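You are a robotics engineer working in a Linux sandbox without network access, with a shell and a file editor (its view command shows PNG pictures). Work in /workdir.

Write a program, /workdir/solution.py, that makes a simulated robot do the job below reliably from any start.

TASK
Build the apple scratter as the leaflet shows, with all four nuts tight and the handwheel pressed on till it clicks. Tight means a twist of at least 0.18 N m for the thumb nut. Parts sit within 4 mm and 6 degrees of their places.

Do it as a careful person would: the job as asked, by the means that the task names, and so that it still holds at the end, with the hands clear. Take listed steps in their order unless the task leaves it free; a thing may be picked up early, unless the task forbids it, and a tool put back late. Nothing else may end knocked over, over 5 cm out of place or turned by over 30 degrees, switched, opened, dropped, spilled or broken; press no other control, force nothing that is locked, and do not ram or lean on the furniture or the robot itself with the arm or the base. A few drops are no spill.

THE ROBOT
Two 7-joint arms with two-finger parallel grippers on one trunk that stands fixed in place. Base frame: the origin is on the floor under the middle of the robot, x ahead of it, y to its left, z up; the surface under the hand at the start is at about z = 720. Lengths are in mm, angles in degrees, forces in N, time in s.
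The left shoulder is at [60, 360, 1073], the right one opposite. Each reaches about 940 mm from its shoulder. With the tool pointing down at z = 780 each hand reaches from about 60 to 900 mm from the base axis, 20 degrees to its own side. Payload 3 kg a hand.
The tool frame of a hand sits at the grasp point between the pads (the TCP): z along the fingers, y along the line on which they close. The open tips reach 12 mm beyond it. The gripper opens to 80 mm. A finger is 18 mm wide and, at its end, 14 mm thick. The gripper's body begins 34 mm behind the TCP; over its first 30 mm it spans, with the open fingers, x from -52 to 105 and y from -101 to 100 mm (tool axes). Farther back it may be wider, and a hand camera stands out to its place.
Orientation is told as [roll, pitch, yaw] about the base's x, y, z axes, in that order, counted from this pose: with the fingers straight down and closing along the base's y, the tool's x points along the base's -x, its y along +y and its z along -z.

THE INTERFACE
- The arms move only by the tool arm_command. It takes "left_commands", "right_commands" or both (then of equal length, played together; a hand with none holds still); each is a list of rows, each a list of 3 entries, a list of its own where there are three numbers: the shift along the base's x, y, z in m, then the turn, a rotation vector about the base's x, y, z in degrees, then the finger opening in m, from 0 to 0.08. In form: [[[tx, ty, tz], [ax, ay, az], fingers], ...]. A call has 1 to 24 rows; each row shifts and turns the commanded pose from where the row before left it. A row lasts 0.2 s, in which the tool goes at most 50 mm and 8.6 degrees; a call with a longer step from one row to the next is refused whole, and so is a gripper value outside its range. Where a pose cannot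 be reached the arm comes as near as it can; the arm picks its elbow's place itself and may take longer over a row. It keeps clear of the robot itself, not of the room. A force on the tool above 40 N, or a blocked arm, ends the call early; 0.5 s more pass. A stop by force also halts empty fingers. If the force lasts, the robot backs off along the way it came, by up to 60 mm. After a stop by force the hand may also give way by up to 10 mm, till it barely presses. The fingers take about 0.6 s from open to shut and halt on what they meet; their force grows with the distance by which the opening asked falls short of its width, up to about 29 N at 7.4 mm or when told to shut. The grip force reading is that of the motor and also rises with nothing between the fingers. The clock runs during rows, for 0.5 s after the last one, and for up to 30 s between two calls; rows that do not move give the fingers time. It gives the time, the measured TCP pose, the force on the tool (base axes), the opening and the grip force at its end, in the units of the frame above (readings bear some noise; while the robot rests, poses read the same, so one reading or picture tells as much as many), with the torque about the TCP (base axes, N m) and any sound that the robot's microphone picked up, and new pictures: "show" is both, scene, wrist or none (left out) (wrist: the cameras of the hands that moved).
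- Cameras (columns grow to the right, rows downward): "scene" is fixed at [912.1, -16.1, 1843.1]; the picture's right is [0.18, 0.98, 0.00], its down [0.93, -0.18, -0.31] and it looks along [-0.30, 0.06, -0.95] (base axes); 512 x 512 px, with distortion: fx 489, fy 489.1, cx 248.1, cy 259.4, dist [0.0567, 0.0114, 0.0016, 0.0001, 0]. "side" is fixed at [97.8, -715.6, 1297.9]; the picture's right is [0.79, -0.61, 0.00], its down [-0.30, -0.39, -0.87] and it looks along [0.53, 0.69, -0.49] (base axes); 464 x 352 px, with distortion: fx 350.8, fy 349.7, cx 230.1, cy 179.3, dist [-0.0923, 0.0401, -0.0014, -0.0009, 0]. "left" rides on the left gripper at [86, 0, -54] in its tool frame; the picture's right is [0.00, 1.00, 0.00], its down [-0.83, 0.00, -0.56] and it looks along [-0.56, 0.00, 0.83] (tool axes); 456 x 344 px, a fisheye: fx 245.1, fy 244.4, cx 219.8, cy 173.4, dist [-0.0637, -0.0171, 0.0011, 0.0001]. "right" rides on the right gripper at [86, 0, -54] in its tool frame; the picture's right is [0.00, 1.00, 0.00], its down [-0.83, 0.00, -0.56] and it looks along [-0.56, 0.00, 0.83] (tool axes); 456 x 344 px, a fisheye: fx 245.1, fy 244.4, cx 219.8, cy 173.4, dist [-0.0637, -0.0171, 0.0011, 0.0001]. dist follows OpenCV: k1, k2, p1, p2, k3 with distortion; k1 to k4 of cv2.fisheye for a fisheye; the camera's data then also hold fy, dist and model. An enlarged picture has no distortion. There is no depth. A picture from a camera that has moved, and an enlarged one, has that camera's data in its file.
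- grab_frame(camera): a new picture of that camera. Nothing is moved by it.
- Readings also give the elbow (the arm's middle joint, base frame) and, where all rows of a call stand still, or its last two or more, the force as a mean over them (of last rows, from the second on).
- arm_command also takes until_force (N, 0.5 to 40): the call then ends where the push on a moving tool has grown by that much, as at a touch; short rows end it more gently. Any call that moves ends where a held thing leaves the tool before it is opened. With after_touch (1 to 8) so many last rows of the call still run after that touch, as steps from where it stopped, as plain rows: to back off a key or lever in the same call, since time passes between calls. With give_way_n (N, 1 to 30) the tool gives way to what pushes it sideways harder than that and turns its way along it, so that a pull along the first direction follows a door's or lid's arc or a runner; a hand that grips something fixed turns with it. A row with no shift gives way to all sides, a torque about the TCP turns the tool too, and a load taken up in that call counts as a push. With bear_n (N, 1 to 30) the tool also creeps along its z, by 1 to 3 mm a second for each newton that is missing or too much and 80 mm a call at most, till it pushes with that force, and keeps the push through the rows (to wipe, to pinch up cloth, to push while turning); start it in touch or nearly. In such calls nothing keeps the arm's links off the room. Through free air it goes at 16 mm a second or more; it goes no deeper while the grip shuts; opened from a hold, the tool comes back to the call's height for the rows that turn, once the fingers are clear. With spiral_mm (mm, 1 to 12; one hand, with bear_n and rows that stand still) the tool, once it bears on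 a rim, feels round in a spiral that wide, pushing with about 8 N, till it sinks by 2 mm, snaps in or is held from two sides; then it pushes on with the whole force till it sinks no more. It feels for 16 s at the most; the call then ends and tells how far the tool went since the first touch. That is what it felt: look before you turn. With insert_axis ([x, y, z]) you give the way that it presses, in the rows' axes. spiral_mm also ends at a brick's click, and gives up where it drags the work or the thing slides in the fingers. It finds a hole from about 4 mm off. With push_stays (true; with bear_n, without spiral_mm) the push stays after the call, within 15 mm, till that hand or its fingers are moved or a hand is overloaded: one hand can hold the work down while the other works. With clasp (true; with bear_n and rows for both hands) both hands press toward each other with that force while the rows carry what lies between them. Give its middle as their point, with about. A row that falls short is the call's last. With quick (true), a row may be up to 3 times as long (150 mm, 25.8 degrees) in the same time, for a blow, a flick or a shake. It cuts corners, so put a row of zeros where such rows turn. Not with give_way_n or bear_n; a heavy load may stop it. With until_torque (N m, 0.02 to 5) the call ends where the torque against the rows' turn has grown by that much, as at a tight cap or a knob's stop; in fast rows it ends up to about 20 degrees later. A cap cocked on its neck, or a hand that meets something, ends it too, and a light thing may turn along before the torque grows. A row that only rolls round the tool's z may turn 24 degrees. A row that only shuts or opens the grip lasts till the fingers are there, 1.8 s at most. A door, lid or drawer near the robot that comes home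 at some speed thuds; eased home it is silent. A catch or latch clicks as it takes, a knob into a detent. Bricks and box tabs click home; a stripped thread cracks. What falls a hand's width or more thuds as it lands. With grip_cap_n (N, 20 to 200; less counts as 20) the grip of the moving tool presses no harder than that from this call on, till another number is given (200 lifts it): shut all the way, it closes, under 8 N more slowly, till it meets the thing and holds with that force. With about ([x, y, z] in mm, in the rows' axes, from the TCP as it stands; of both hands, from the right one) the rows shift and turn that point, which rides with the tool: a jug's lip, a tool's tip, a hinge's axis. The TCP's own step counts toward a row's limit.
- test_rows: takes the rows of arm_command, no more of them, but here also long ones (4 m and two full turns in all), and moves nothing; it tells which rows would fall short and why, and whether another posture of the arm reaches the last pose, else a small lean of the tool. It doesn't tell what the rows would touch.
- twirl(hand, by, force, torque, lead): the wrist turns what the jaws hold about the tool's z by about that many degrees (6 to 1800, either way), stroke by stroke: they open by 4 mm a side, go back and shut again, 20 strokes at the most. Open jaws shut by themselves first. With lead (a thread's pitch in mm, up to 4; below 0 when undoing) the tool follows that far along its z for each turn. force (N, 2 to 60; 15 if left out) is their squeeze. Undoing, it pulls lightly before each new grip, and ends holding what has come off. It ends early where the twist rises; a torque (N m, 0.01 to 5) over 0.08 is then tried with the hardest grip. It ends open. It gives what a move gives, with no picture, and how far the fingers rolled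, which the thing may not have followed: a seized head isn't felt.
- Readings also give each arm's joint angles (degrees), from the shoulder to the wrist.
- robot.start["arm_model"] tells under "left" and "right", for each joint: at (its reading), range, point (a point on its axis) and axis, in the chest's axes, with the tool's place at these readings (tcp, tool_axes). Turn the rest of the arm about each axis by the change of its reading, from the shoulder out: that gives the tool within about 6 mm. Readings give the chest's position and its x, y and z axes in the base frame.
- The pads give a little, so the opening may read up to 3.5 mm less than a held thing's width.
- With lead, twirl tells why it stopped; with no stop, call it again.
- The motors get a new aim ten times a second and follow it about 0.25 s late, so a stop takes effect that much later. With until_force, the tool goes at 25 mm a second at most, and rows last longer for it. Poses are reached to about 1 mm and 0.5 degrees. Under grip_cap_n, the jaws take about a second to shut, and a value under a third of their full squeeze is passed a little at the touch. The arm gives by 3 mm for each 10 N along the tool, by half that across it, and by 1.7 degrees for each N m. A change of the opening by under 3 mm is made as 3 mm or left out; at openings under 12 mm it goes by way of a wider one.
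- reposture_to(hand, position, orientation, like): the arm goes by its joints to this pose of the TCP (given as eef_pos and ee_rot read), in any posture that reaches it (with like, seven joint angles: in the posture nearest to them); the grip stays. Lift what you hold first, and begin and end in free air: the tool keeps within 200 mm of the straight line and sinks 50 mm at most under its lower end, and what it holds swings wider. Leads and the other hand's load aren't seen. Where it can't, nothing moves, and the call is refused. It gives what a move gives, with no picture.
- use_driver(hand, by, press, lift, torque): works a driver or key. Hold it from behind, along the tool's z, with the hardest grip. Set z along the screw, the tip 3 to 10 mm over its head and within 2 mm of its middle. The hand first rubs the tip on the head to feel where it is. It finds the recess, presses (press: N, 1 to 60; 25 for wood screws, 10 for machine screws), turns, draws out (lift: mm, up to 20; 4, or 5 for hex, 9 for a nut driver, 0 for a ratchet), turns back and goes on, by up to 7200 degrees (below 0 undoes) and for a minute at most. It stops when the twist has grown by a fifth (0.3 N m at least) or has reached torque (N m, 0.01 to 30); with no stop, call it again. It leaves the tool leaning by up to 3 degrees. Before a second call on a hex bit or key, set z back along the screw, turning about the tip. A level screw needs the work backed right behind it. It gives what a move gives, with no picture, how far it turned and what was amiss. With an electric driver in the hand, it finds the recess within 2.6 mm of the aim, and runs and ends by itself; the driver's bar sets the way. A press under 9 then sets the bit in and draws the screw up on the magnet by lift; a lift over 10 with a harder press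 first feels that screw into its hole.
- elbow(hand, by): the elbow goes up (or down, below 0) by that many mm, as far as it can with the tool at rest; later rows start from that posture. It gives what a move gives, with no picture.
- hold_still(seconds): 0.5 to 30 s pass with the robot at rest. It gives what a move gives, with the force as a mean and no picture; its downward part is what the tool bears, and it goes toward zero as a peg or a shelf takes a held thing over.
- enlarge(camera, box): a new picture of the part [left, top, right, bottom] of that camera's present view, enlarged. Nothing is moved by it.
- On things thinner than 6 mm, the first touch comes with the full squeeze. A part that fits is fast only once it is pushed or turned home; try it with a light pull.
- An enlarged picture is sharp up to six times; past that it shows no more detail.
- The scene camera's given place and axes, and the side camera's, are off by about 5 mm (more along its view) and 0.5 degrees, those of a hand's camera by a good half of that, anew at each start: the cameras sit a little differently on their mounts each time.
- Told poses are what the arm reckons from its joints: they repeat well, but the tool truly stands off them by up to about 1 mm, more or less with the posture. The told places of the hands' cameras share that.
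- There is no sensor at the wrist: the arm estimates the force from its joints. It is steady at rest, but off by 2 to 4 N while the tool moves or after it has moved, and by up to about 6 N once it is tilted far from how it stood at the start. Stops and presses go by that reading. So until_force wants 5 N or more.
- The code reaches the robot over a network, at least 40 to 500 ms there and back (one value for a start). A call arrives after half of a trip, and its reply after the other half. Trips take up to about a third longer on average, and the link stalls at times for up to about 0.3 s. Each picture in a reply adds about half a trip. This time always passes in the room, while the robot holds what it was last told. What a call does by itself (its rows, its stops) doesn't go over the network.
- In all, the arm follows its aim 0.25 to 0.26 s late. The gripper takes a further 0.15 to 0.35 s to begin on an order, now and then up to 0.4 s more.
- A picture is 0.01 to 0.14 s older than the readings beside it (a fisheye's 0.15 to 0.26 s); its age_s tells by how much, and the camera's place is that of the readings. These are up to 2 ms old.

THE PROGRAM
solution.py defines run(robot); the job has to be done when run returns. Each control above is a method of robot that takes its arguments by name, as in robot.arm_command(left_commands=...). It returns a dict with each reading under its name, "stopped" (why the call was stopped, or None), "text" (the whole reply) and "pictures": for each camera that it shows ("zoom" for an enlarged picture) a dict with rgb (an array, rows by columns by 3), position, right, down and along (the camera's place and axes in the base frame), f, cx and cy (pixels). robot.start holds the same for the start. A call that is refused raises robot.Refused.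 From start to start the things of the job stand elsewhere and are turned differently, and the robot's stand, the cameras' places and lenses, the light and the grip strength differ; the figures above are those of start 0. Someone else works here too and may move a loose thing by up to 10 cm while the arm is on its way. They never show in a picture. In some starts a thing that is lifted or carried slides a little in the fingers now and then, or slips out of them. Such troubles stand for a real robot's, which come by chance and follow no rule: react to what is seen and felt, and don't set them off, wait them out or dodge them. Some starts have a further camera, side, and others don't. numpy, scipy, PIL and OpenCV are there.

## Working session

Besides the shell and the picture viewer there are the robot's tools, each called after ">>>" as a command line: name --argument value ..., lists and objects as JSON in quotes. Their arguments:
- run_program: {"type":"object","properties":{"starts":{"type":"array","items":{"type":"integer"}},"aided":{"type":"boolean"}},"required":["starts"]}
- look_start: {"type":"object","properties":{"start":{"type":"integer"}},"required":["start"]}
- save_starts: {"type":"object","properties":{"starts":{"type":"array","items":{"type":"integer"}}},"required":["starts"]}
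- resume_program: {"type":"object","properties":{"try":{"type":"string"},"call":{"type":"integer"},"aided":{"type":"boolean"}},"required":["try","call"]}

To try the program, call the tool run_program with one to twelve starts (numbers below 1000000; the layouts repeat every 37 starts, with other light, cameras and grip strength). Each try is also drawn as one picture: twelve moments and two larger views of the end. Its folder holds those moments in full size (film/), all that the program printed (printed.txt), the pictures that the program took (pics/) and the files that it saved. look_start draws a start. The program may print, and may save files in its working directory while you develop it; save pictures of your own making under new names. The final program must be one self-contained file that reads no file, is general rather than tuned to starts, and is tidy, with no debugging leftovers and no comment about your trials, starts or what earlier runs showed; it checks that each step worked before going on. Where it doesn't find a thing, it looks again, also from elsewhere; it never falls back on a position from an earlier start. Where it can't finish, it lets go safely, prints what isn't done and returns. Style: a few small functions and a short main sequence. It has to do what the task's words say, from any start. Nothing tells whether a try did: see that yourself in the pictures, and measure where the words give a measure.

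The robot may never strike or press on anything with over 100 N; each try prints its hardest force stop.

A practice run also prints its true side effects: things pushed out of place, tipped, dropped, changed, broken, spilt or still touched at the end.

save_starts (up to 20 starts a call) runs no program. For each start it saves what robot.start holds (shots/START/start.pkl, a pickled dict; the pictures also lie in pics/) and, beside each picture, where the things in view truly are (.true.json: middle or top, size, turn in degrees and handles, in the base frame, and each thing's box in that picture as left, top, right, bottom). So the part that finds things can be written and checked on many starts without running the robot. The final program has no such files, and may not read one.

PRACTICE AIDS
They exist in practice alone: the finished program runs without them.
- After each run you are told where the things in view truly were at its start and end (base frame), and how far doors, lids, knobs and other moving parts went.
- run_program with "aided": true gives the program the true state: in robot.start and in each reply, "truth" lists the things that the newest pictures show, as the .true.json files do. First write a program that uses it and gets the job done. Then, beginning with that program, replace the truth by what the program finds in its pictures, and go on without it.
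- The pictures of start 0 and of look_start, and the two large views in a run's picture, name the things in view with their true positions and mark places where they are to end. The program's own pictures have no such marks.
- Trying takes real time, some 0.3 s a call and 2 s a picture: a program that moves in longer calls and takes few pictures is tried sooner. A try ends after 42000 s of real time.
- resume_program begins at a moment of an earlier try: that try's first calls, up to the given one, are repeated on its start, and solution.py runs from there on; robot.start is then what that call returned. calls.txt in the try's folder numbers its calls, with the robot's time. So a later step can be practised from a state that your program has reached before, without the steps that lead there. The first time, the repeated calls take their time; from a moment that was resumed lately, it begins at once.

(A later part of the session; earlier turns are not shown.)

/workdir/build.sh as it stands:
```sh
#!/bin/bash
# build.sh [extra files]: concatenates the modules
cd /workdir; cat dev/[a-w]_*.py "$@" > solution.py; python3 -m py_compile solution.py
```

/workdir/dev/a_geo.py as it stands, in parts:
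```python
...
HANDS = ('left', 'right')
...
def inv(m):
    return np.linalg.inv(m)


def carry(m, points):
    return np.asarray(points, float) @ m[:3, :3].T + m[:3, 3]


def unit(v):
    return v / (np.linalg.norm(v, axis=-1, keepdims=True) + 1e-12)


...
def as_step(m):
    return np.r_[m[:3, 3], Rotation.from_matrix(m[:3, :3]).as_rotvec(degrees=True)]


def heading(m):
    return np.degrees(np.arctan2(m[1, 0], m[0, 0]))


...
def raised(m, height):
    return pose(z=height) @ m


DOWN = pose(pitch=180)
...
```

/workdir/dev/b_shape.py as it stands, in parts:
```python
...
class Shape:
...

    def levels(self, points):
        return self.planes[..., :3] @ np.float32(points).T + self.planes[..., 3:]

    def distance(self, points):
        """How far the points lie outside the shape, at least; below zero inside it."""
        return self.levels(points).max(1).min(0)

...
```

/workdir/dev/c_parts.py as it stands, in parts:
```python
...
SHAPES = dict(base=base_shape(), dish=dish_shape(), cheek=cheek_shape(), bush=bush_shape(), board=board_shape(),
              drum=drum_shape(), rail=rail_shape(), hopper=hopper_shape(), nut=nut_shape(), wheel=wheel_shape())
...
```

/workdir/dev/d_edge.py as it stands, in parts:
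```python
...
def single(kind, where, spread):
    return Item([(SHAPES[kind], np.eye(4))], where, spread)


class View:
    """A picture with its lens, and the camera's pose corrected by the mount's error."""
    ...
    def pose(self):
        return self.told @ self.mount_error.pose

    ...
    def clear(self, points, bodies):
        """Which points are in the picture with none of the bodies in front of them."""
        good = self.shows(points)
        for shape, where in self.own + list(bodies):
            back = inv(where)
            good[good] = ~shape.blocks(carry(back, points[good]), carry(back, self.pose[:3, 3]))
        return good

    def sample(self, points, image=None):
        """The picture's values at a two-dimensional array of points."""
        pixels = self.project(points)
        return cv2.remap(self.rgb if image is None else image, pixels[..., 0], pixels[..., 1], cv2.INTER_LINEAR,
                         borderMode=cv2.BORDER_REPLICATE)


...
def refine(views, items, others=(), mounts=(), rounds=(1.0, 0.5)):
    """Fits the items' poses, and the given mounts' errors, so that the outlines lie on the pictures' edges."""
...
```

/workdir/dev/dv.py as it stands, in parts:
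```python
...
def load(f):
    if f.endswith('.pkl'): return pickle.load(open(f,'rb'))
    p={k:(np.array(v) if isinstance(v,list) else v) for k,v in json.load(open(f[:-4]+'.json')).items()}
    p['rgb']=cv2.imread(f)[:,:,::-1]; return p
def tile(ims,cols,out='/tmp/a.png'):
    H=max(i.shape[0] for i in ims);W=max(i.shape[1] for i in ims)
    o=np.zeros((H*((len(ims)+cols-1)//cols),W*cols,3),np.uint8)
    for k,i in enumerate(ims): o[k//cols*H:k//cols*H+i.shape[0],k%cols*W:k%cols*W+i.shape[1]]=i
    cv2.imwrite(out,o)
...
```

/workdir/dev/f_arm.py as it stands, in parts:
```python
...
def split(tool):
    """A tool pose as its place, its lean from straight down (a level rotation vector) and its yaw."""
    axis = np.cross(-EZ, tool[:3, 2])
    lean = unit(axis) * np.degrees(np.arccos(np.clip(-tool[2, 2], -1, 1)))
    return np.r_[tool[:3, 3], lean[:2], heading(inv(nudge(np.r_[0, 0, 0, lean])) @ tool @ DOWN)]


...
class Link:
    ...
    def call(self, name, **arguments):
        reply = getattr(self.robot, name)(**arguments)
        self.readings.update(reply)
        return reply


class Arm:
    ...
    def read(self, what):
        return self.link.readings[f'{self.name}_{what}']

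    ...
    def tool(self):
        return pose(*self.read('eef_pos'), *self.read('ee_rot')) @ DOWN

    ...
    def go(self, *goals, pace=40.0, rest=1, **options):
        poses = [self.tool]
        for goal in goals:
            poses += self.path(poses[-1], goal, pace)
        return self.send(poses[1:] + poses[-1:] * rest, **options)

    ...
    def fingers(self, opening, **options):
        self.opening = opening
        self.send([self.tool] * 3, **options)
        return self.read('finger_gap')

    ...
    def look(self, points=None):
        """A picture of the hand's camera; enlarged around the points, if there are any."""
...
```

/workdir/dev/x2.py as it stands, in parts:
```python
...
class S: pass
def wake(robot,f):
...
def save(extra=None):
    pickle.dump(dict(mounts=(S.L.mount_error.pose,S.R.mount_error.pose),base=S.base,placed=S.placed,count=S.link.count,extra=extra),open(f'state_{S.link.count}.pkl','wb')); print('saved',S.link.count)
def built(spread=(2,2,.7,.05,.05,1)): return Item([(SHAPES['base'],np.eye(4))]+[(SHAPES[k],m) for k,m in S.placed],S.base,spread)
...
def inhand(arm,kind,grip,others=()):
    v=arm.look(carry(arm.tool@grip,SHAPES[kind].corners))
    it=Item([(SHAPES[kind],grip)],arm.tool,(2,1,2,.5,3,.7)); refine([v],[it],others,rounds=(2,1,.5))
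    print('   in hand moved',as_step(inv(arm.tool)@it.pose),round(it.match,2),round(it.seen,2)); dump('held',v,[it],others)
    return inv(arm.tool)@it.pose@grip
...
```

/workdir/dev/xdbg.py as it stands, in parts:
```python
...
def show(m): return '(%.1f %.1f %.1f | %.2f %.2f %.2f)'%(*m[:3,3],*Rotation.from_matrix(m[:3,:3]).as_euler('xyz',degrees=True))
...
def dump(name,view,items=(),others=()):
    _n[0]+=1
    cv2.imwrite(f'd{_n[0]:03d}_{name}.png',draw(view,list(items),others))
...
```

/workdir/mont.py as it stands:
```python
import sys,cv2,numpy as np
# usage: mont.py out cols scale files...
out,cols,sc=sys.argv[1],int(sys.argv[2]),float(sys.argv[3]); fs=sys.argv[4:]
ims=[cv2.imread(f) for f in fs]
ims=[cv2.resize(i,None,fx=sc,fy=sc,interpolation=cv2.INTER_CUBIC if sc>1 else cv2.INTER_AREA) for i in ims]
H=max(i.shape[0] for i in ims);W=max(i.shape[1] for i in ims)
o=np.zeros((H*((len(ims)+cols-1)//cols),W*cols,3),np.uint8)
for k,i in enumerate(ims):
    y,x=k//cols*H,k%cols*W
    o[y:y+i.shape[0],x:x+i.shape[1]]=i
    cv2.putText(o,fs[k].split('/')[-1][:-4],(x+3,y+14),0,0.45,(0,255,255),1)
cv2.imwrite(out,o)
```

View /tmp/a.png

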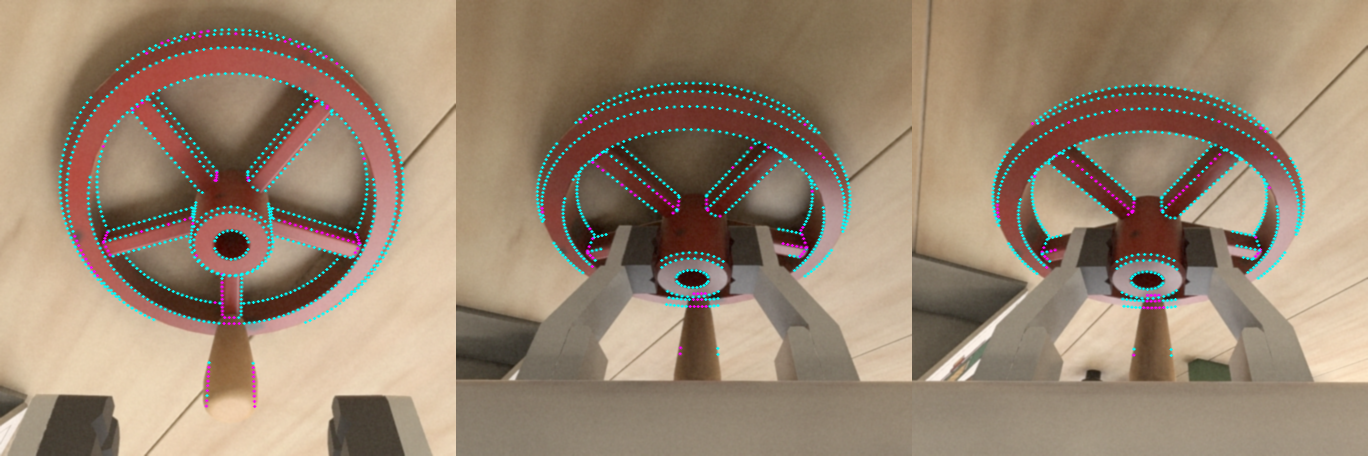

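>>> resume_program --try "014_start1" --call 418

```text
start 1: the program ran to its end; ended at 871 s after 26 calls; force stops 0; side effects: sc cheek1 is still touched; sc wheel is still touched; picture: runs/015_start1/film.png
truly, at the start (base frame, mm): scratter base middle [550.0, 1.0, 801.0], turned -78.0 degrees; pulp dish middle [655.0, 433.0, 735.0], turned -121.0 degrees; oak cheek middle [555.0, 154.0, 770.0], turned -93.0 degrees; top rail middle [546.0, -150.0, 731.0], turned -90.0 degrees; bronze bush middle [355.0, -71.0, 733.0], turned -122.0 degrees; oak cheek middle [575.0, 206.0, 770.0], turned 92.0 degrees; top rail middle [628.0, -227.0, 731.0], turned -94.0 degrees; bronze bush middle [486.0, -286.0, 733.0], turned -120.0 degrees; breast board middle [550.0, 300.0, 768.0], turned 0.0 degrees; breast board middle [550.0, 260.0, 768.0], turned 0.0 degrees; studded drum middle [741.0, 209.0, 758.0], turned 180.0 degrees; green hopper middle [525.0, -425.0, 751.0], turned 89.0 degrees; thumb nut middle [721.0, -57.0, 731.0], turned -161.0 degrees; thumb nut middle [849.0, 239.0, 731.0], turned -64.0 degrees; thumb nut middle [589.0, -292.0, 731.0], turned -79.0 degrees; thumb nut middle [794.0, -46.0, 731.0], turned -93.0 degrees
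truly, at the end (base frame, mm): scratter base middle [550.0, 0.0, 801.0], turned -78.0 degrees; oak cheek middle [562.0, -58.0, 790.0], turned -78.0 degrees; top rail middle [546.0, -150.0, 731.0], turned -90.0 degrees; bronze bush middle [562.0, -58.0, 827.0], turned -78.0 degrees; oak cheek middle [537.0, 58.0, 790.0], turned 102.0 degrees; top rail middle [561.0, -58.0, 851.0], turned -78.0 degrees; bronze bush middle [537.0, 59.0, 827.0], turned -78.0 degrees; breast board middle [513.0, -8.0, 820.0], turned -78.0 degrees; breast board middle [586.0, 8.0, 820.0], turned -78.0 degrees; studded drum middle [553.0, -15.0, 833.0], turned -168.0 degrees; green hopper middle [550.0, 1.0, 893.0], turned 102.0 degrees; thumb nut middle [721.0, -57.0, 731.0], turned -161.0 degrees; thumb nut middle [849.0, 239.0, 731.0], turned -64.0 degrees; thumb nut middle [484.0, -75.0, 881.0], turned -43.0 degrees; thumb nut middle [794.0, -46.0, 731.0], turned -93.0 degrees; red handwheel middle [574.0, -114.0, 832.0], turned -160.0 degrees
   in hand moved [-0.07  0.    1.09 -0.08  0.46 -1.07] 0.78 0.4
   in hand moved [ 0.03 -0.    0.04 -0.08  0.03 -0.14] 0.79 0.4
   level #412 t=831.6 right (586.1 -167.4 831.5 | -91.20 88.40 -168.30) F=[1.3, 0.3, -3.4] T=[-0.14, -0.16, 0.22] gap=26.0 grip=36.6
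   base (549.5 2.0 720.9 | 0.01 -0.00 -78.00) 0.64 held moved [ 0.44 -0.19  0.97  0.04  0.2  -0.22] 0.68 shift [-0.67 -0.89  0.53]
   base (549.4 1.6 720.7 | 0.01 -0.01 -78.03) 0.62 held moved [ 0.21 -0.18 -0.32  0.03  0.02 -0.09] 0.69 shift [-0.88 -0.81  0.91]
   base (549.5 1.1 720.5 | 0.02 -0.01 -78.14) 0.63 held moved [-0.47  0.21 -0.38  0.01 -0.02  0.  ] 0.69 shift [-0.65 -0.72  0.61]
   behind #427 t=861.8 left (525.4 118.2 836.1 | 0.30 -59.90 -78.30) F=[-1.7, -0.7, 1.6] T=[0.31, 0.2, -0.1] gap=40.4 grip=0.0
   base by left (549.9 -1.1 720.7 | 0.05 -0.01 -78.20) 0.7388058370399597
   [430] arm_command stopped=stopped in row 8 (left hand): the force on the tool changed by as much {}
   touch #430 t=865.2 left (533.0 82.3 836.0 | -0.80 -59.90 -77.40) F=[-2.0, 0.2, 0.9] T=[0.21, 0.11, 0.06] gap=40.4 grip=0.0
[ 1.65  0.53 -1.92  0.17  0.11 -0.38]
saved 431
   push #432 t=870.8 right (572.9 -110.3 831.8 | -86.30 87.80 -164.30) F=[1.2, -2.1, -2.9] T=[-0.2, -0.15, 0.19] gap=26.0 grip=35.9
[-0.23 -0.23 -1.33 -0.23 -0.02  0.11]
saved 432
```

```bash
cd /workdir; tail -2 runs/015_start1/calls.txt; cat > dev/x2a.py <<'E'
def run(robot):
    L,R=wake(robot,'/workdir/runs/015_start1/state_432.pkl')
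    R.opening=0; g=S.extra
    slot=pose(89.5,0,113)@pose(pitch=90); ax=S.base[:3,0]; Z=[0,0,0]
    for k in range(14):
        r=S.link.call('arm_command',right_commands=[[(-ax*.0012).tolist(),Z,0]]+[[Z,Z,0]]*3,left_commands=[[(ax*(.0006 if k>1 else 0)).tolist(),Z,.04]]+[[Z,Z,.04]]*3)
        print(k,'R',round((inv(S.base@slot)@R.tool@g)[2,3],2),round(np.dot(R.read('force'),ax),1),'L',carry(inv(S.base),L.tool[:3,3]),round(np.dot(L.read('force'),ax),1))
        if r.get('heard') or r['stopped']: break
    g2=inhand(R,'wheel',g); save(g)
    S.link.call('grab_frame',camera='side')
    L.opening=40; L.go(raised(L.tool@pose(z=-40),20)); R.fingers(44); R.go(R.tool@pose(z=-70),pace=15,rest=3)
    v=R.look(); b=built((2,2,1,.05,.05,1)); w=single('wheel',S.base@slot,(1,1,3,1,1,20)); refine([v],[b,w],rounds=(2,1,.6)); dump('end',v,[b,w]); print(as_step(inv(b.pose@slot)@w.pose),w.match,show(b.pose))
    R.go(raised(R.tool,100),pose(*carry(S.base,(100,-86,260)),yaw=heading(S.base)+90)@DOWN,rest=3)
    v=R.look(carry(S.base,[(60,-30,80),(130,30,150)])); dump('top',v)
E
./build.sh dev/xdbg.py dev/x2.py dev/x2a.py
```

```text
443 870.8 s arm_command
444 870.9 s grab_frame
```

>>> resume_program --try "015_start1" --call 444

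```text
start 1: the program ran to its end; ended at 902 s after 21 calls; force stops 0; side effects: none; picture: runs/016_start1/film.png
truly, at the start (base frame, mm): scratter base middle [550.0, 1.0, 801.0], turned -78.0 degrees; pulp dish middle [655.0, 433.0, 735.0], turned -121.0 degrees; oak cheek middle [555.0, 154.0, 770.0], turned -93.0 degrees; top rail middle [546.0, -150.0, 731.0], turned -90.0 degrees; bronze bush middle [355.0, -71.0, 733.0], turned -122.0 degrees; oak cheek middle [575.0, 206.0, 770.0], turned 92.0 degrees; top rail middle [628.0, -227.0, 731.0], turned -94.0 degrees; bronze bush middle [486.0, -286.0, 733.0], turned -120.0 degrees; breast board middle [550.0, 300.0, 768.0], turned 0.0 degrees; breast board middle [550.0, 260.0, 768.0], turned 0.0 degrees; studded drum middle [741.0, 209.0, 758.0], turned 180.0 degrees; green hopper middle [525.0, -425.0, 751.0], turned 89.0 degrees; thumb nut middle [721.0, -57.0, 731.0], turned -161.0 degrees; thumb nut middle [849.0, 239.0, 731.0], turned -64.0 degrees; thumb nut middle [589.0, -292.0, 731.0], turned -79.0 degrees; thumb nut middle [794.0, -46.0, 731.0], turned -93.0 degrees
truly, at the end (base frame, mm): scratter base middle [549.0, 5.0, 801.0], turned -78.0 degrees; pulp dish middle [549.0, 5.0, 750.0], turned -78.0 degrees; oak cheek middle [561.0, -54.0, 790.0], turned -78.0 degrees; top rail middle [546.0, -150.0, 731.0], turned -90.0 degrees; bronze bush middle [562.0, -54.0, 827.0], turned -78.0 degrees; oak cheek middle [536.0, 64.0, 790.0], turned 102.0 degrees; top rail middle [561.0, -53.0, 851.0], turned -78.0 degrees; bronze bush middle [537.0, 65.0, 827.0], turned -78.0 degrees; breast board middle [512.0, -3.0, 820.0], turned -78.0 degrees; breast board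 middle [586.0, 13.0, 820.0], turned -78.0 degrees; studded drum middle [553.0, -9.0, 833.0], turned -168.0 degrees; green hopper middle [549.0, 5.0, 893.0], turned 102.0 degrees; thumb nut middle [721.0, -57.0, 731.0], turned -161.0 degrees; thumb nut middle [849.0, 239.0, 731.0], turned -64.0 degrees; thumb nut middle [484.0, -71.0, 881.0], turned -42.0 degrees; thumb nut middle [794.0, -46.0, 731.0], turned -93.0 degrees
0 R 0.76 5.2 L [-83.51   0.46 115.73] -2.3
1 R 0.51 6.4 L [-83.8    0.52 115.73] -3.1
2 R 0.45 8.6 L [-83.47   0.66 116.63] -4.3
3 R 0.1 9.6 L [-83.86   0.74 116.63] -5.2
4 R -0.03 11.6 L [-84.33   0.94 116.43] -7.5
5 R -0.17 13.2 L [-84.39   1.16 116.03] -8.7
6 R -0.3 14.9 L [-84.3    1.55 115.83] -11.2
7 R -0.42 16.1 L [-84.3    1.55 115.73] -11.3
8 R -0.42 17.9 L [-84.3    1.55 115.63] -12.5
9 R -0.75 19.9 L [-84.4    2.08 116.13] -13.9
   [444] arm_command stopped=None {'heard': 'snap'}
10 R -1.46 20.5 L [-84.36   1.76 115.53] -14.0
   in hand moved [-0.15  0.15 -0.32  0.1  -0.07  0.11] 0.76 0.4
saved 445
[ 0.12  0.47 -1.23  0.08 -0.04 -0.35] 0.7462842505256956 (549.2 5.5 720.5 | 0.01 -0.02 -77.81)
```

```bash
cd /workdir
ls runs/016_start1/pics; python3 mont.py /tmp/a.png 4 0.9 runs/015_start1/d00[3-6]*.png runs/016_start1/d00*.png runs/016_start1/pics/*side.png
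```

```text
509_side.json
509_side.png
522_zoom.json
522_zoom.png
523_side.json
523_side.png
527_right.json
527_right.png
530_zoom.json
530_zoom.png
```

View /tmp/a.png

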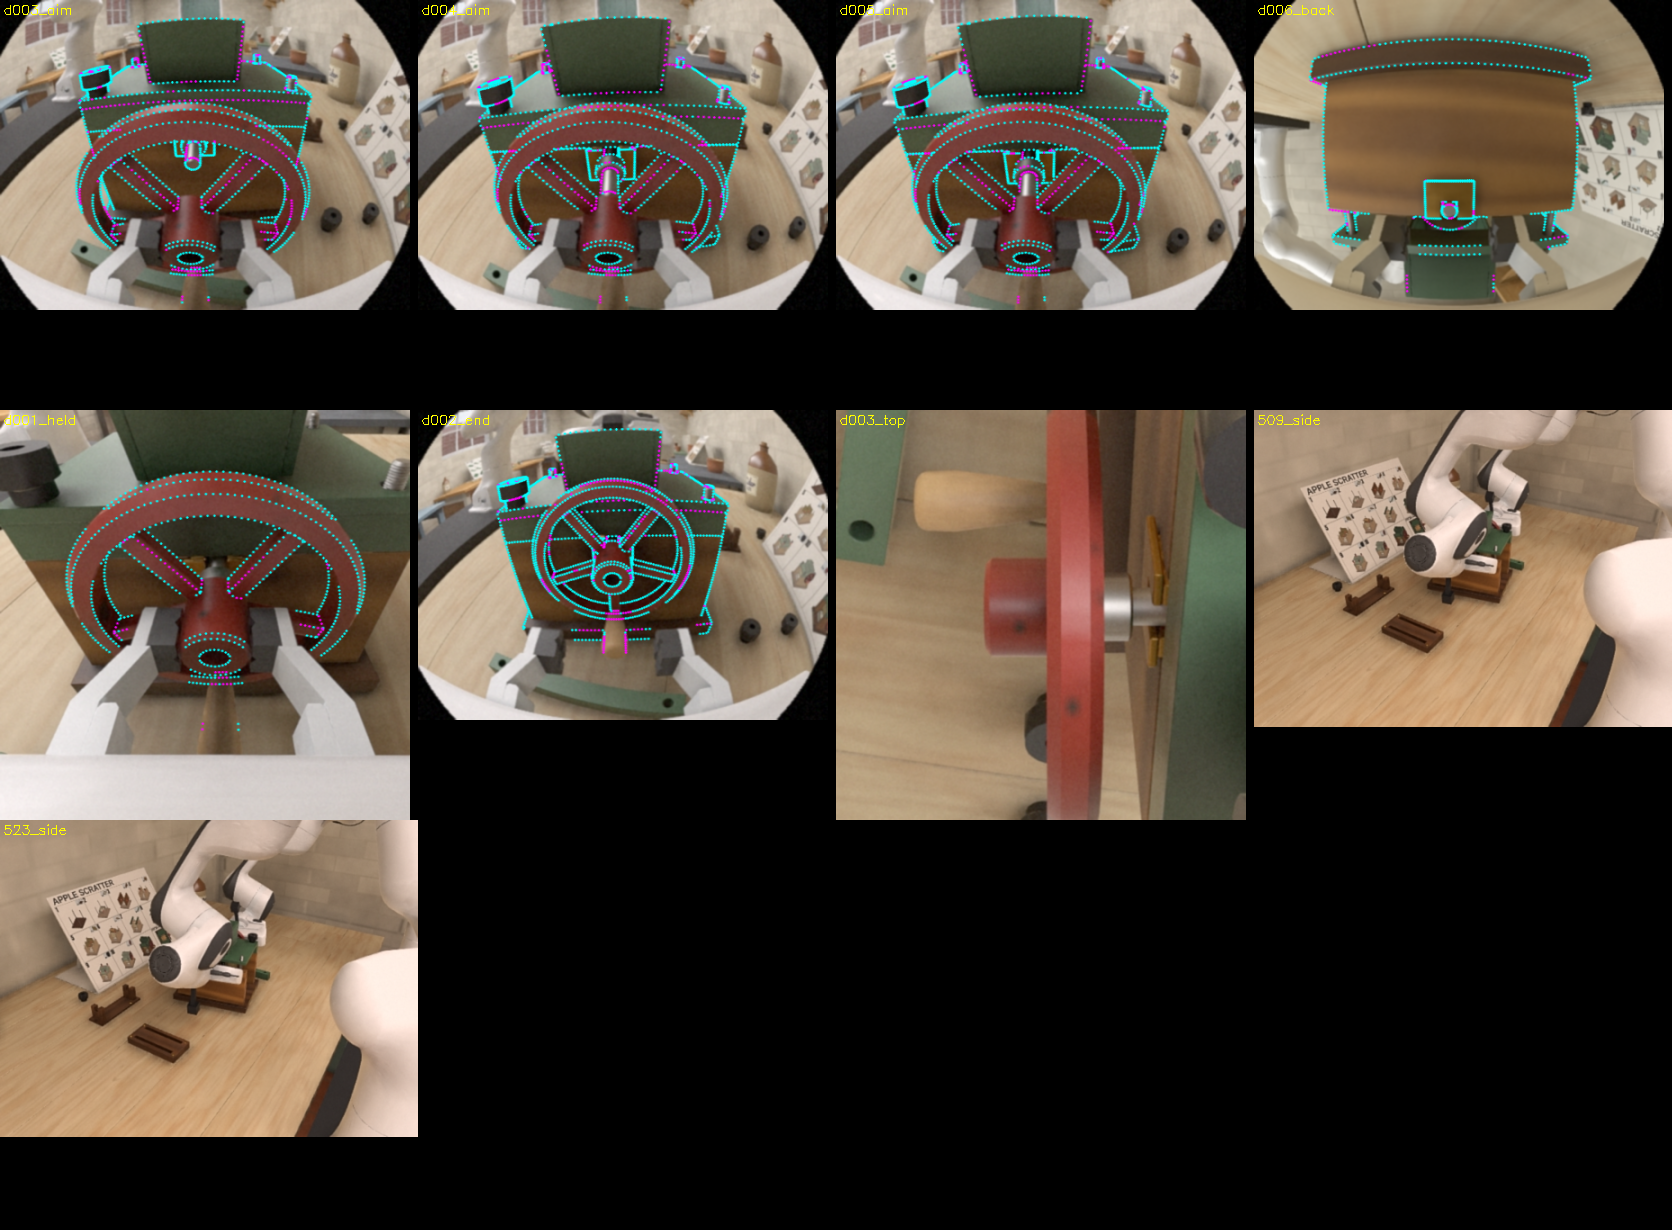

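```bash
cd /workdir && python3 - <<'E'
import pickle,cv2,numpy as np
ims=[]
for i in range(36):
    s=pickle.load(open(f'shots/{i}/start.pkl','rb'))
    im=s['pictures']['left' if i%2 else 'right']['rgb'][:,:,::-1]
    im=cv2.resize(im,(300,226),interpolation=cv2.INTER_AREA); cv2.putText(im,str(i),(3,14),0,.5,(0,255,255)); ims.append(im)
cv2.imwrite('/tmp/a.png',np.vstack([np.hstack(ims[k*6:k*6+6]) for k in range(6)]))
E
```

```text
(no output)
```

View /tmp/a.png

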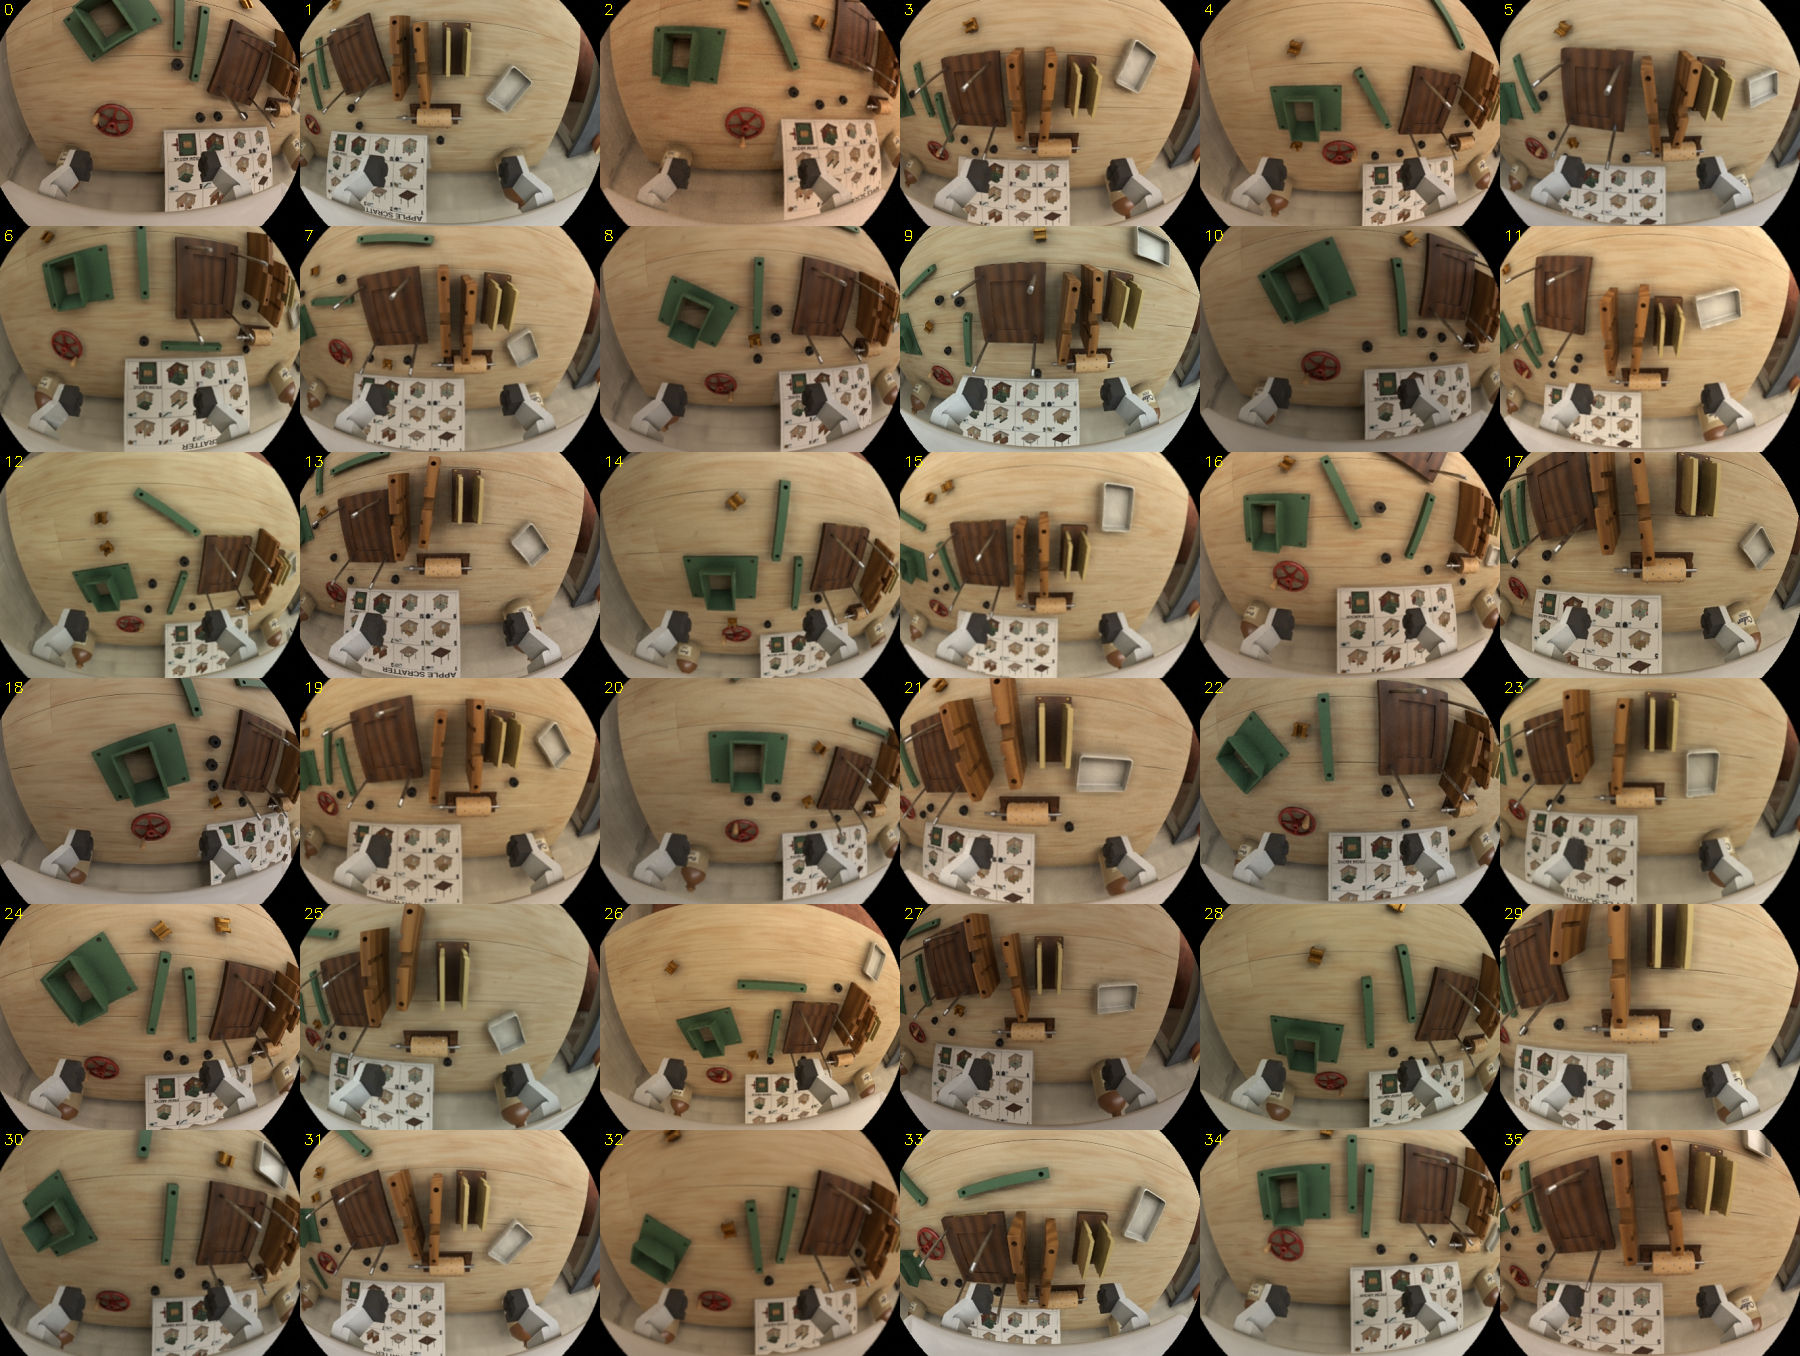

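```bash
cd /workdir && cat > dev/xtruth.py <<'E'
NAMES={'scratter base':'base','pulp dish':'dish','oak cheek':'cheek','top rail':'rail','bronze bush':'bush','breast board':'board','studded drum':'drum','green hopper':'hopper','thumb nut':'nut','red handwheel':'wheel'}
def layout(i):
    seen={}
    for f in glob.glob(f'/workdir/shots/{i}/pics/*.true.json'):
        for t in json.load(open(f))['things']: seen[(t['name'],tuple(t['centre']))]=t
    out=[]
    for t in seen.values():
        k=NAMES[t['name']]
        out.append((k,pose(t['centre'][0],t['centre'][1]+16.5,758,yaw=-90) if k=='drum' else pose(*t['centre'][:2],t['foot_top_z'][0],yaw=t['yaw'])))
    return out
def start(i): return pickle.load(open(f'/workdir/shots/{i}/start.pkl','rb'))
E
cat > /tmp/t6.py <<'E'
exec(open('/workdir/dev/dv.py').read()); exec(open('/workdir/dev/xtruth.py').read())
import collections
ims=[]
for i in range(37):
    L=layout(i); c=collections.Counter(k for k,_ in L)
    full=dict(base=1,dish=1,cheek=2,rail=2,bush=2,board=2,drum=1,hopper=1,nut=4,wheel=1)
    print(i,{k:n-c[k] for k,n in full.items() if c[k]!=n},end='; ')
for i in (1,3,5,7,12,15,20,26,33,35,8,22):
    L=layout(i); d=[m for k,m in L if k=='drum'][0]
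    v=View(start(i)['pictures']['scene'])
    U,V=np.meshgrid(np.arange(700,-1000,-3.),np.arange(500,-600,-3.))
    im=v.sample(np.dstack([d[0,3]+V,d[1,3]+U,0*U+720]))[:,:,::-1].astype(np.uint8).copy()
    for x in range(-500,500,100):
        for y in range(-900,700,100): cv2.circle(im,(int((700-y)/3),int((500-x)/3)),1,(255,255,0) if x and y else (255,0,255),-1)
    cv2.putText(im,f'{i} {d[:2,3]}',(3,14),0,.5,(0,255,255)); ims.append(im)
tile(ims,3)
E
python3 /tmp/t6.py; python3 mont.py /tmp/b.png 4 0.9 runs/005_start1/h[0-3].png
```

```text
0 {'wheel': 1}; 1 {'wheel': 1}; 2 {'wheel': 1}; 3 {'wheel': 1}; 4 {'wheel': 1}; 5 {'wheel': 1}; 6 {'wheel': 1}; 7 {'wheel': 1}; 8 {'wheel': 1}; 9 {'wheel': 1}; 10 {'wheel': 1}; 11 {'wheel': 1}; 12 {'wheel': 1}; 13 {'wheel': 1}; 14 {'wheel': 1}; 15 {'wheel': 1}; 16 {'wheel': 1}; 17 {'wheel': 1}; 18 {'wheel': 1}; 19 {'wheel': 1}; 20 {'wheel': 1}; 21 {'wheel': 1}; 22 {'wheel': 1}; 23 {'wheel': 1}; 24 {'wheel': 1}; 25 {'wheel': 1}; 26 {'wheel': 1}; 27 {'wheel': 1}; 28 {'wheel': 1}; 29 {'wheel': 1}; 30 {'wheel': 1}; 31 {'wheel': 1}; 32 {'wheel': 1}; 33 {'wheel': 1}; 34 {'wheel': 1}; 35 {'wheel': 1}; 36 {'wheel': 1}; 
```

View /tmp/a.png

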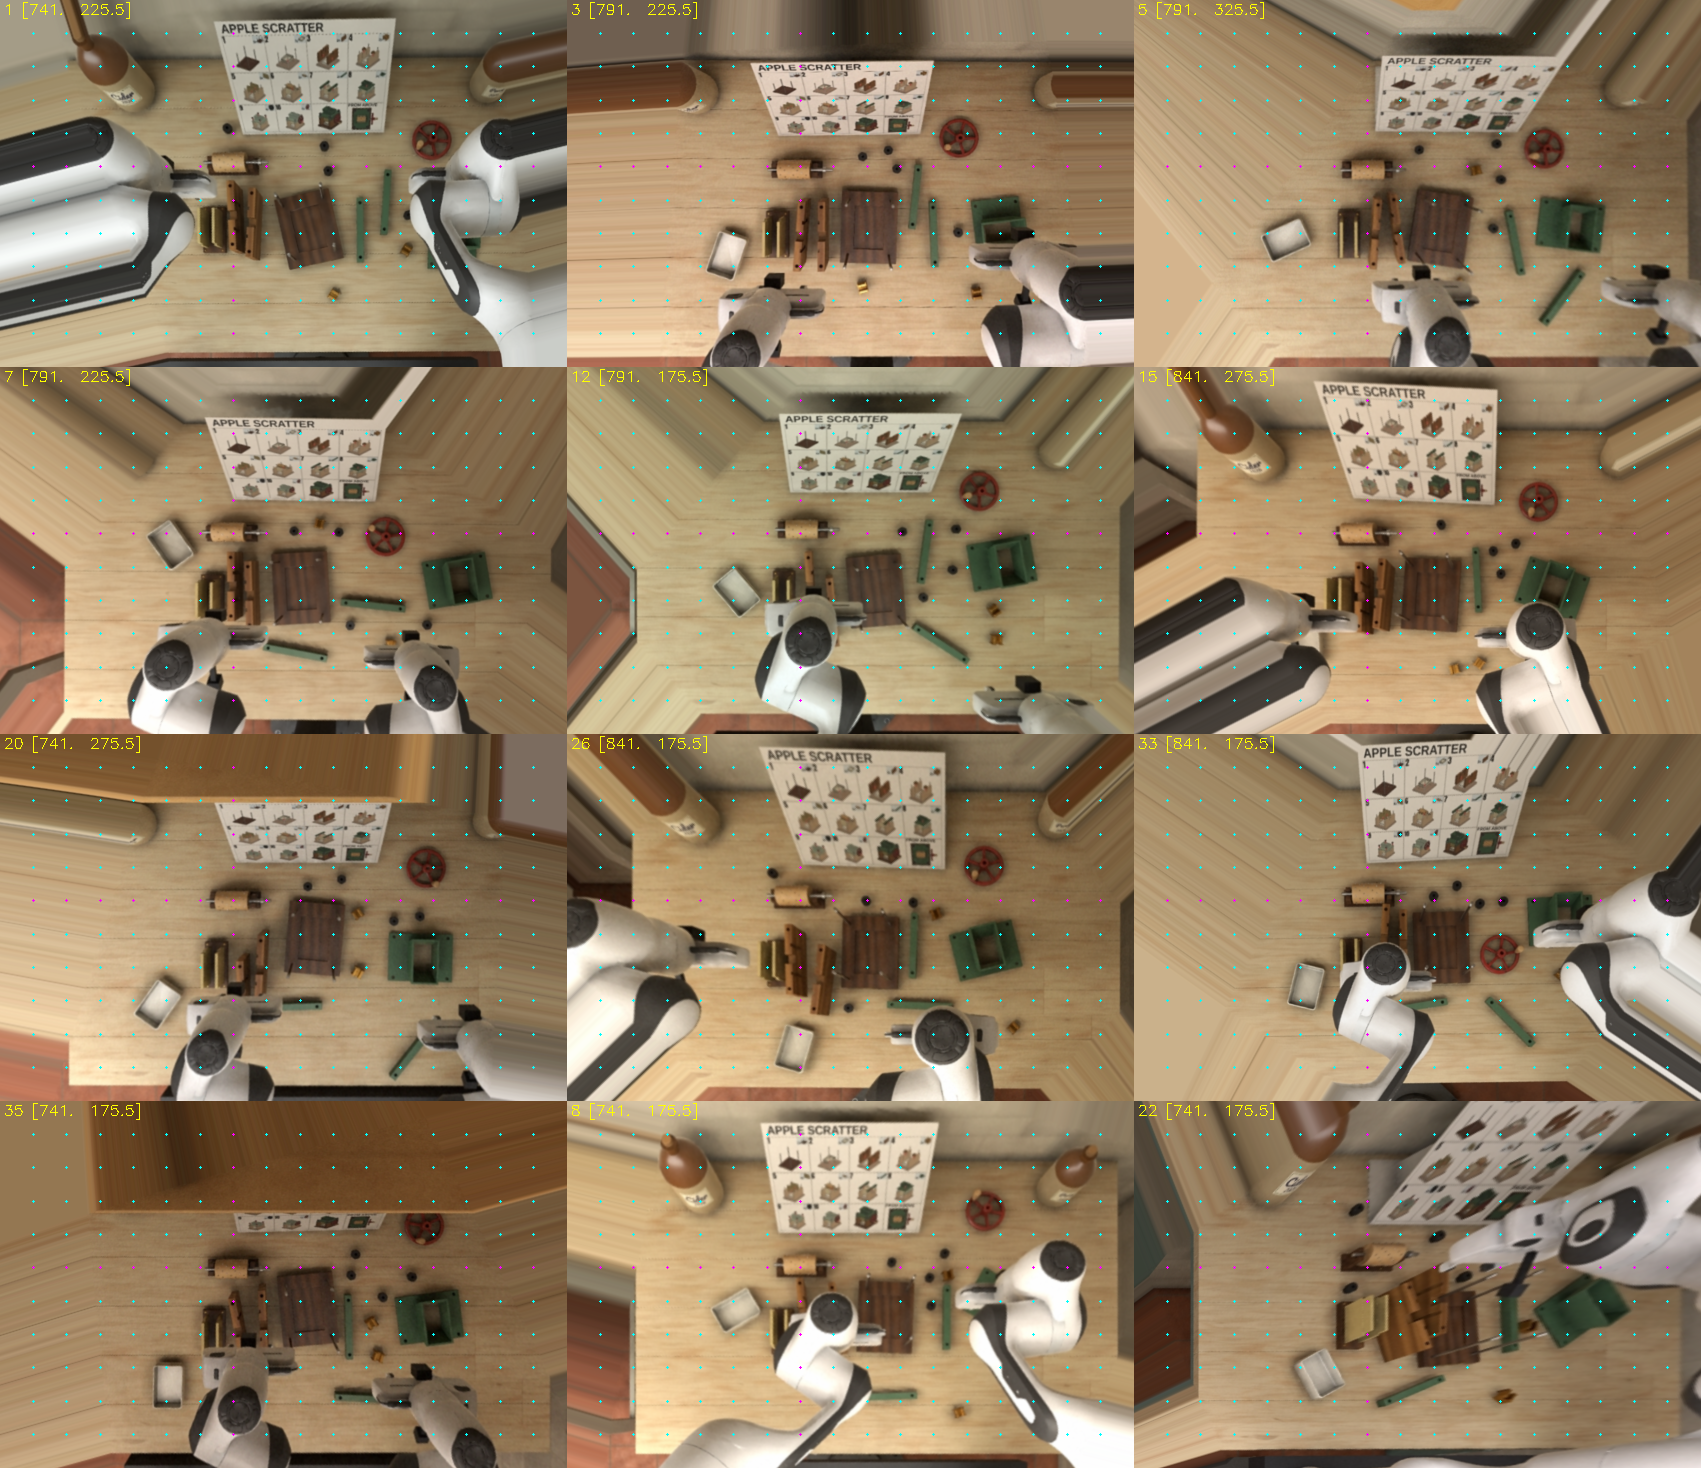

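View /tmp/b.png

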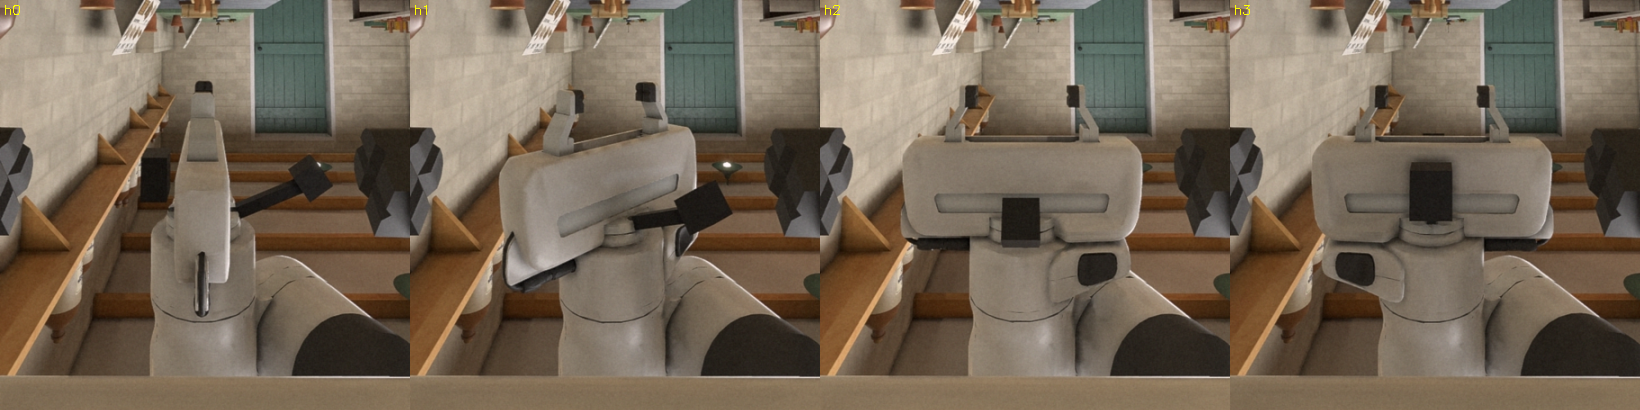

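```bash
cd /workdir && python3 - <<'E'
s=open('dev/b_shape.py').read()
s=s.replace('''    def levels(self''','''    def skin(self, spacing):
        """Points on the outer faces, on a lattice that includes the solids' edges, and their normals."""
        rows = []
        for hull in self.hulls:
            for face in np.unique(hull.equations.round(4), axis=0):
                corners = hull.points[np.abs(hull.points @ face[:3] + face[3]) < 0.05]
                u = unit(corners[1] - corners[0])
                axes = np.array([u, np.cross(face[:3], u)])
                flat = (corners - corners[0]) @ axes.T
                lines = [np.linspace(a, b, 2 + int((b - a) / spacing)) for a, b in zip(flat.min(0), flat.max(0))]
                points = corners[0] + np.array(list(itertools.product(*lines))) @ axes
                points = points[(points @ hull.equations[:, :3].T + hull.equations[:, 3]).max(1) < 0.05]
                rows.append(np.c_[points, np.tile(face[:3], (len(points), 1))])
        rows = np.vstack(rows)
        return rows[self.distance(rows[:, :3] + 0.3 * rows[:, 3:]) > 0.1]

    def levels(self''')
open('dev/b_shape.py','w').write(s)
E
cat > /tmp/t7.py <<'E'
exec(open('/workdir/dev/dv.py').read()); exec(open('/workdir/dev/xtruth.py').read())
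import collections
rng=np.random.default_rng(0)
def faces(shape,n=400):
    P=[];N=[]
    for h in shape.hulls:
        for tri,eq in zip(h.points[h.simplices],h.equations):
            A=np.linalg.norm(np.cross(tri[1]-tri[0],tri[2]-tri[0]))/2; k=rng.poisson(A/12)
            w=rng.dirichlet([1,1,1],k); P.append(w@tri); N.append(np.tile(eq[:3],(k,1)))
    P=np.vstack(P);N=np.vstack(N); ok=shape.distance(P+.3*N)>.1
    i=rng.permutation(ok.sum())[:n]; return P[ok][i],N[ok][i]
F={k:faces(s) for k,s in SHAPES.items()}
data=collections.defaultdict(list); wheels={}
for i in range(37):
    L=layout(i); s=start(i); d=[m for k,m in L if k=='drum'][0]
    bodies=[(SHAPES[k],m) for k,m in L]
    for h in HANDS:
        v=View(s['pictures'][h],None,80)
        X,Y=np.meshgrid(np.arange(300,850,10.),np.arange(-550,600,10.)); T=np.c_[X.ravel(),Y.ravel(),0*X.ravel()+720]
        ok=v.clear(T,[]); ok&=unit(v.pose[:3,3]-T)[:,2]>.6
        col=v.sample(T[ok][None])[0]; ref=np.median(col,axis=0)
        f=lambda c: np.log(c+6)-np.log(ref+6)
        ok2=v.clear(T[ok],bodies)
        for dx,dy in ((6,0),(-6,0),(0,6),(0,-6)): ok2&=v.clear(T[ok]+[dx,dy,0],bodies)
        data['table'].append(f(col[ok2]))
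        for k,m in L:
            P,N=F[k]; W=carry(m,P+.5*N); Nw=N@m[:3,:3].T
            ok=(unit(v.pose[:3,3]-W)*Nw).sum(1)>.3; ok&=unit(v.pose[:3,3]-W)[:,2]>.55; ok[ok]=v.clear(W[ok],bodies)
            if k=='base': ok&=P[:,2]<21
            if k=='drum': ok&=np.abs(P[:,0])<45
            if ok.any():
                c=f(v.sample(W[ok][None])[0]); up=Nw[ok,2]>.7
                data[k].append(c[up]); data[k+'_side'].append(c[~up])
        W=np.c_[d[0,3]+rng.uniform(135,200,300),d[1,3]-rng.uniform(60,400,300),np.full(300,722)]; ok=v.clear(W,bodies)
        if ok.any(): data['leaflet'].append(f(v.sample(W[ok][None])[0]))
        g=f(v.rgb.reshape(-1,3)); red=(g[:,0]-g[:,1]>.55)&(g[:,1]-g[:,2]<-.05)&(g[:,0]>-1.2)
        data['wheel'].append(g[red][::3])
D={k:np.vstack(v) for k,v in data.items()}
M=np.array([[1/3,1/3,1/3],[1,-1,0],[0,1,-1]])
D={k:v@M.T for k,v in D.items()}; pickle.dump(D,open('/tmp/D.pkl','wb'))
im=np.zeros((700,1500,3),np.uint8)
cols=dict(table=(200,200,200),base=(60,60,160),dish=(255,255,0),cheek=(0,140,255),bush=(0,255,255),board=(0,200,120),drum=(255,0,255),rail=(0,255,0),hopper=(0,120,0),nut=(255,60,0),wheel=(0,0,255),leaflet=(255,160,120))
for k,v in D.items():
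    print(k,len(v),np.median(v,axis=0),(np.percentile(v,84,axis=0)-np.percentile(v,16,axis=0))/2)
    c=cols[k.split('_')[0]]; c=tuple(int(x*.55) for x in c) if '_' in k else c
    for q in v[rng.permutation(len(v))[:900]]:
        cv2.circle(im,(int(350+q[1]*330),int(400-q[2]*400)),1,c,-1); cv2.circle(im,(int(1350+q[0]*220),int(400-(q[2]+q[1])*220)),1,c,-1)
for n,(k,c) in enumerate(cols.items()): cv2.putText(im,k,(5,20+n*18),0,.5,c)
cv2.imwrite('/tmp/a.png',im)
E
python3 /tmp/t7.py
```

```text
table 137917 [ 0.12 -0.01 -0.01] [0.18 0.02 0.03]
base 8755 [-0.76  0.18  0.04] [0.2  0.04 0.06]
base_side 1093 [-0.98  0.17  0.1 ] [0.35 0.07 0.09]
dish 2699 [ 0.27 -0.11 -0.18] [0.2  0.02 0.03]
dish_side 1958 [ 0.01 -0.08 -0.13] [0.26 0.04 0.06]
cheek 2860 [-0.46  0.23  0.27] [0.22 0.04 0.08]
cheek_side 5435 [-0.97  0.27  0.39] [0.26 0.04 0.08]
rail 9807 [-0.37 -0.37  0.02] [0.18 0.1  0.03]
rail_side 5544 [-0.74 -0.27  0.07] [0.27 0.14 0.05]
bush 2176 [-0.53  0.2   0.47] [0.41 0.1  0.31]
bush_side 4500 [-0.64  0.22  0.45] [0.34 0.12 0.34]
board 1037 [ 0.15 -0.02  0.12] [0.14 0.02 0.03]
board_side 3770 [-0.76  0.07  0.31] [0.32 0.04 0.07]
drum 1297 [0.07 0.06 0.08] [0.14 0.02 0.03]
drum_side 1886 [0.01 0.08 0.1 ] [0.23 0.04 0.06]
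hopper 2974 [-0.61 -0.4   0.04] [0.18 0.17 0.03]
hopper_side 1480 [-0.74 -0.43  0.05] [0.25 0.09 0.03]
nut 6244 [-0.97 -0.03 -0.07] [0.49 0.04 0.08]
nut_side 8756 [-1.04 -0.01 -0.03] [0.49 0.04 0.08]
leaflet 13398 [ 0.01 -0.11 -0.16] [0.52 0.07 0.1 ]
wheel 2597 [-0.73  0.64 -0.08] [0.17 0.07 0.03]
```

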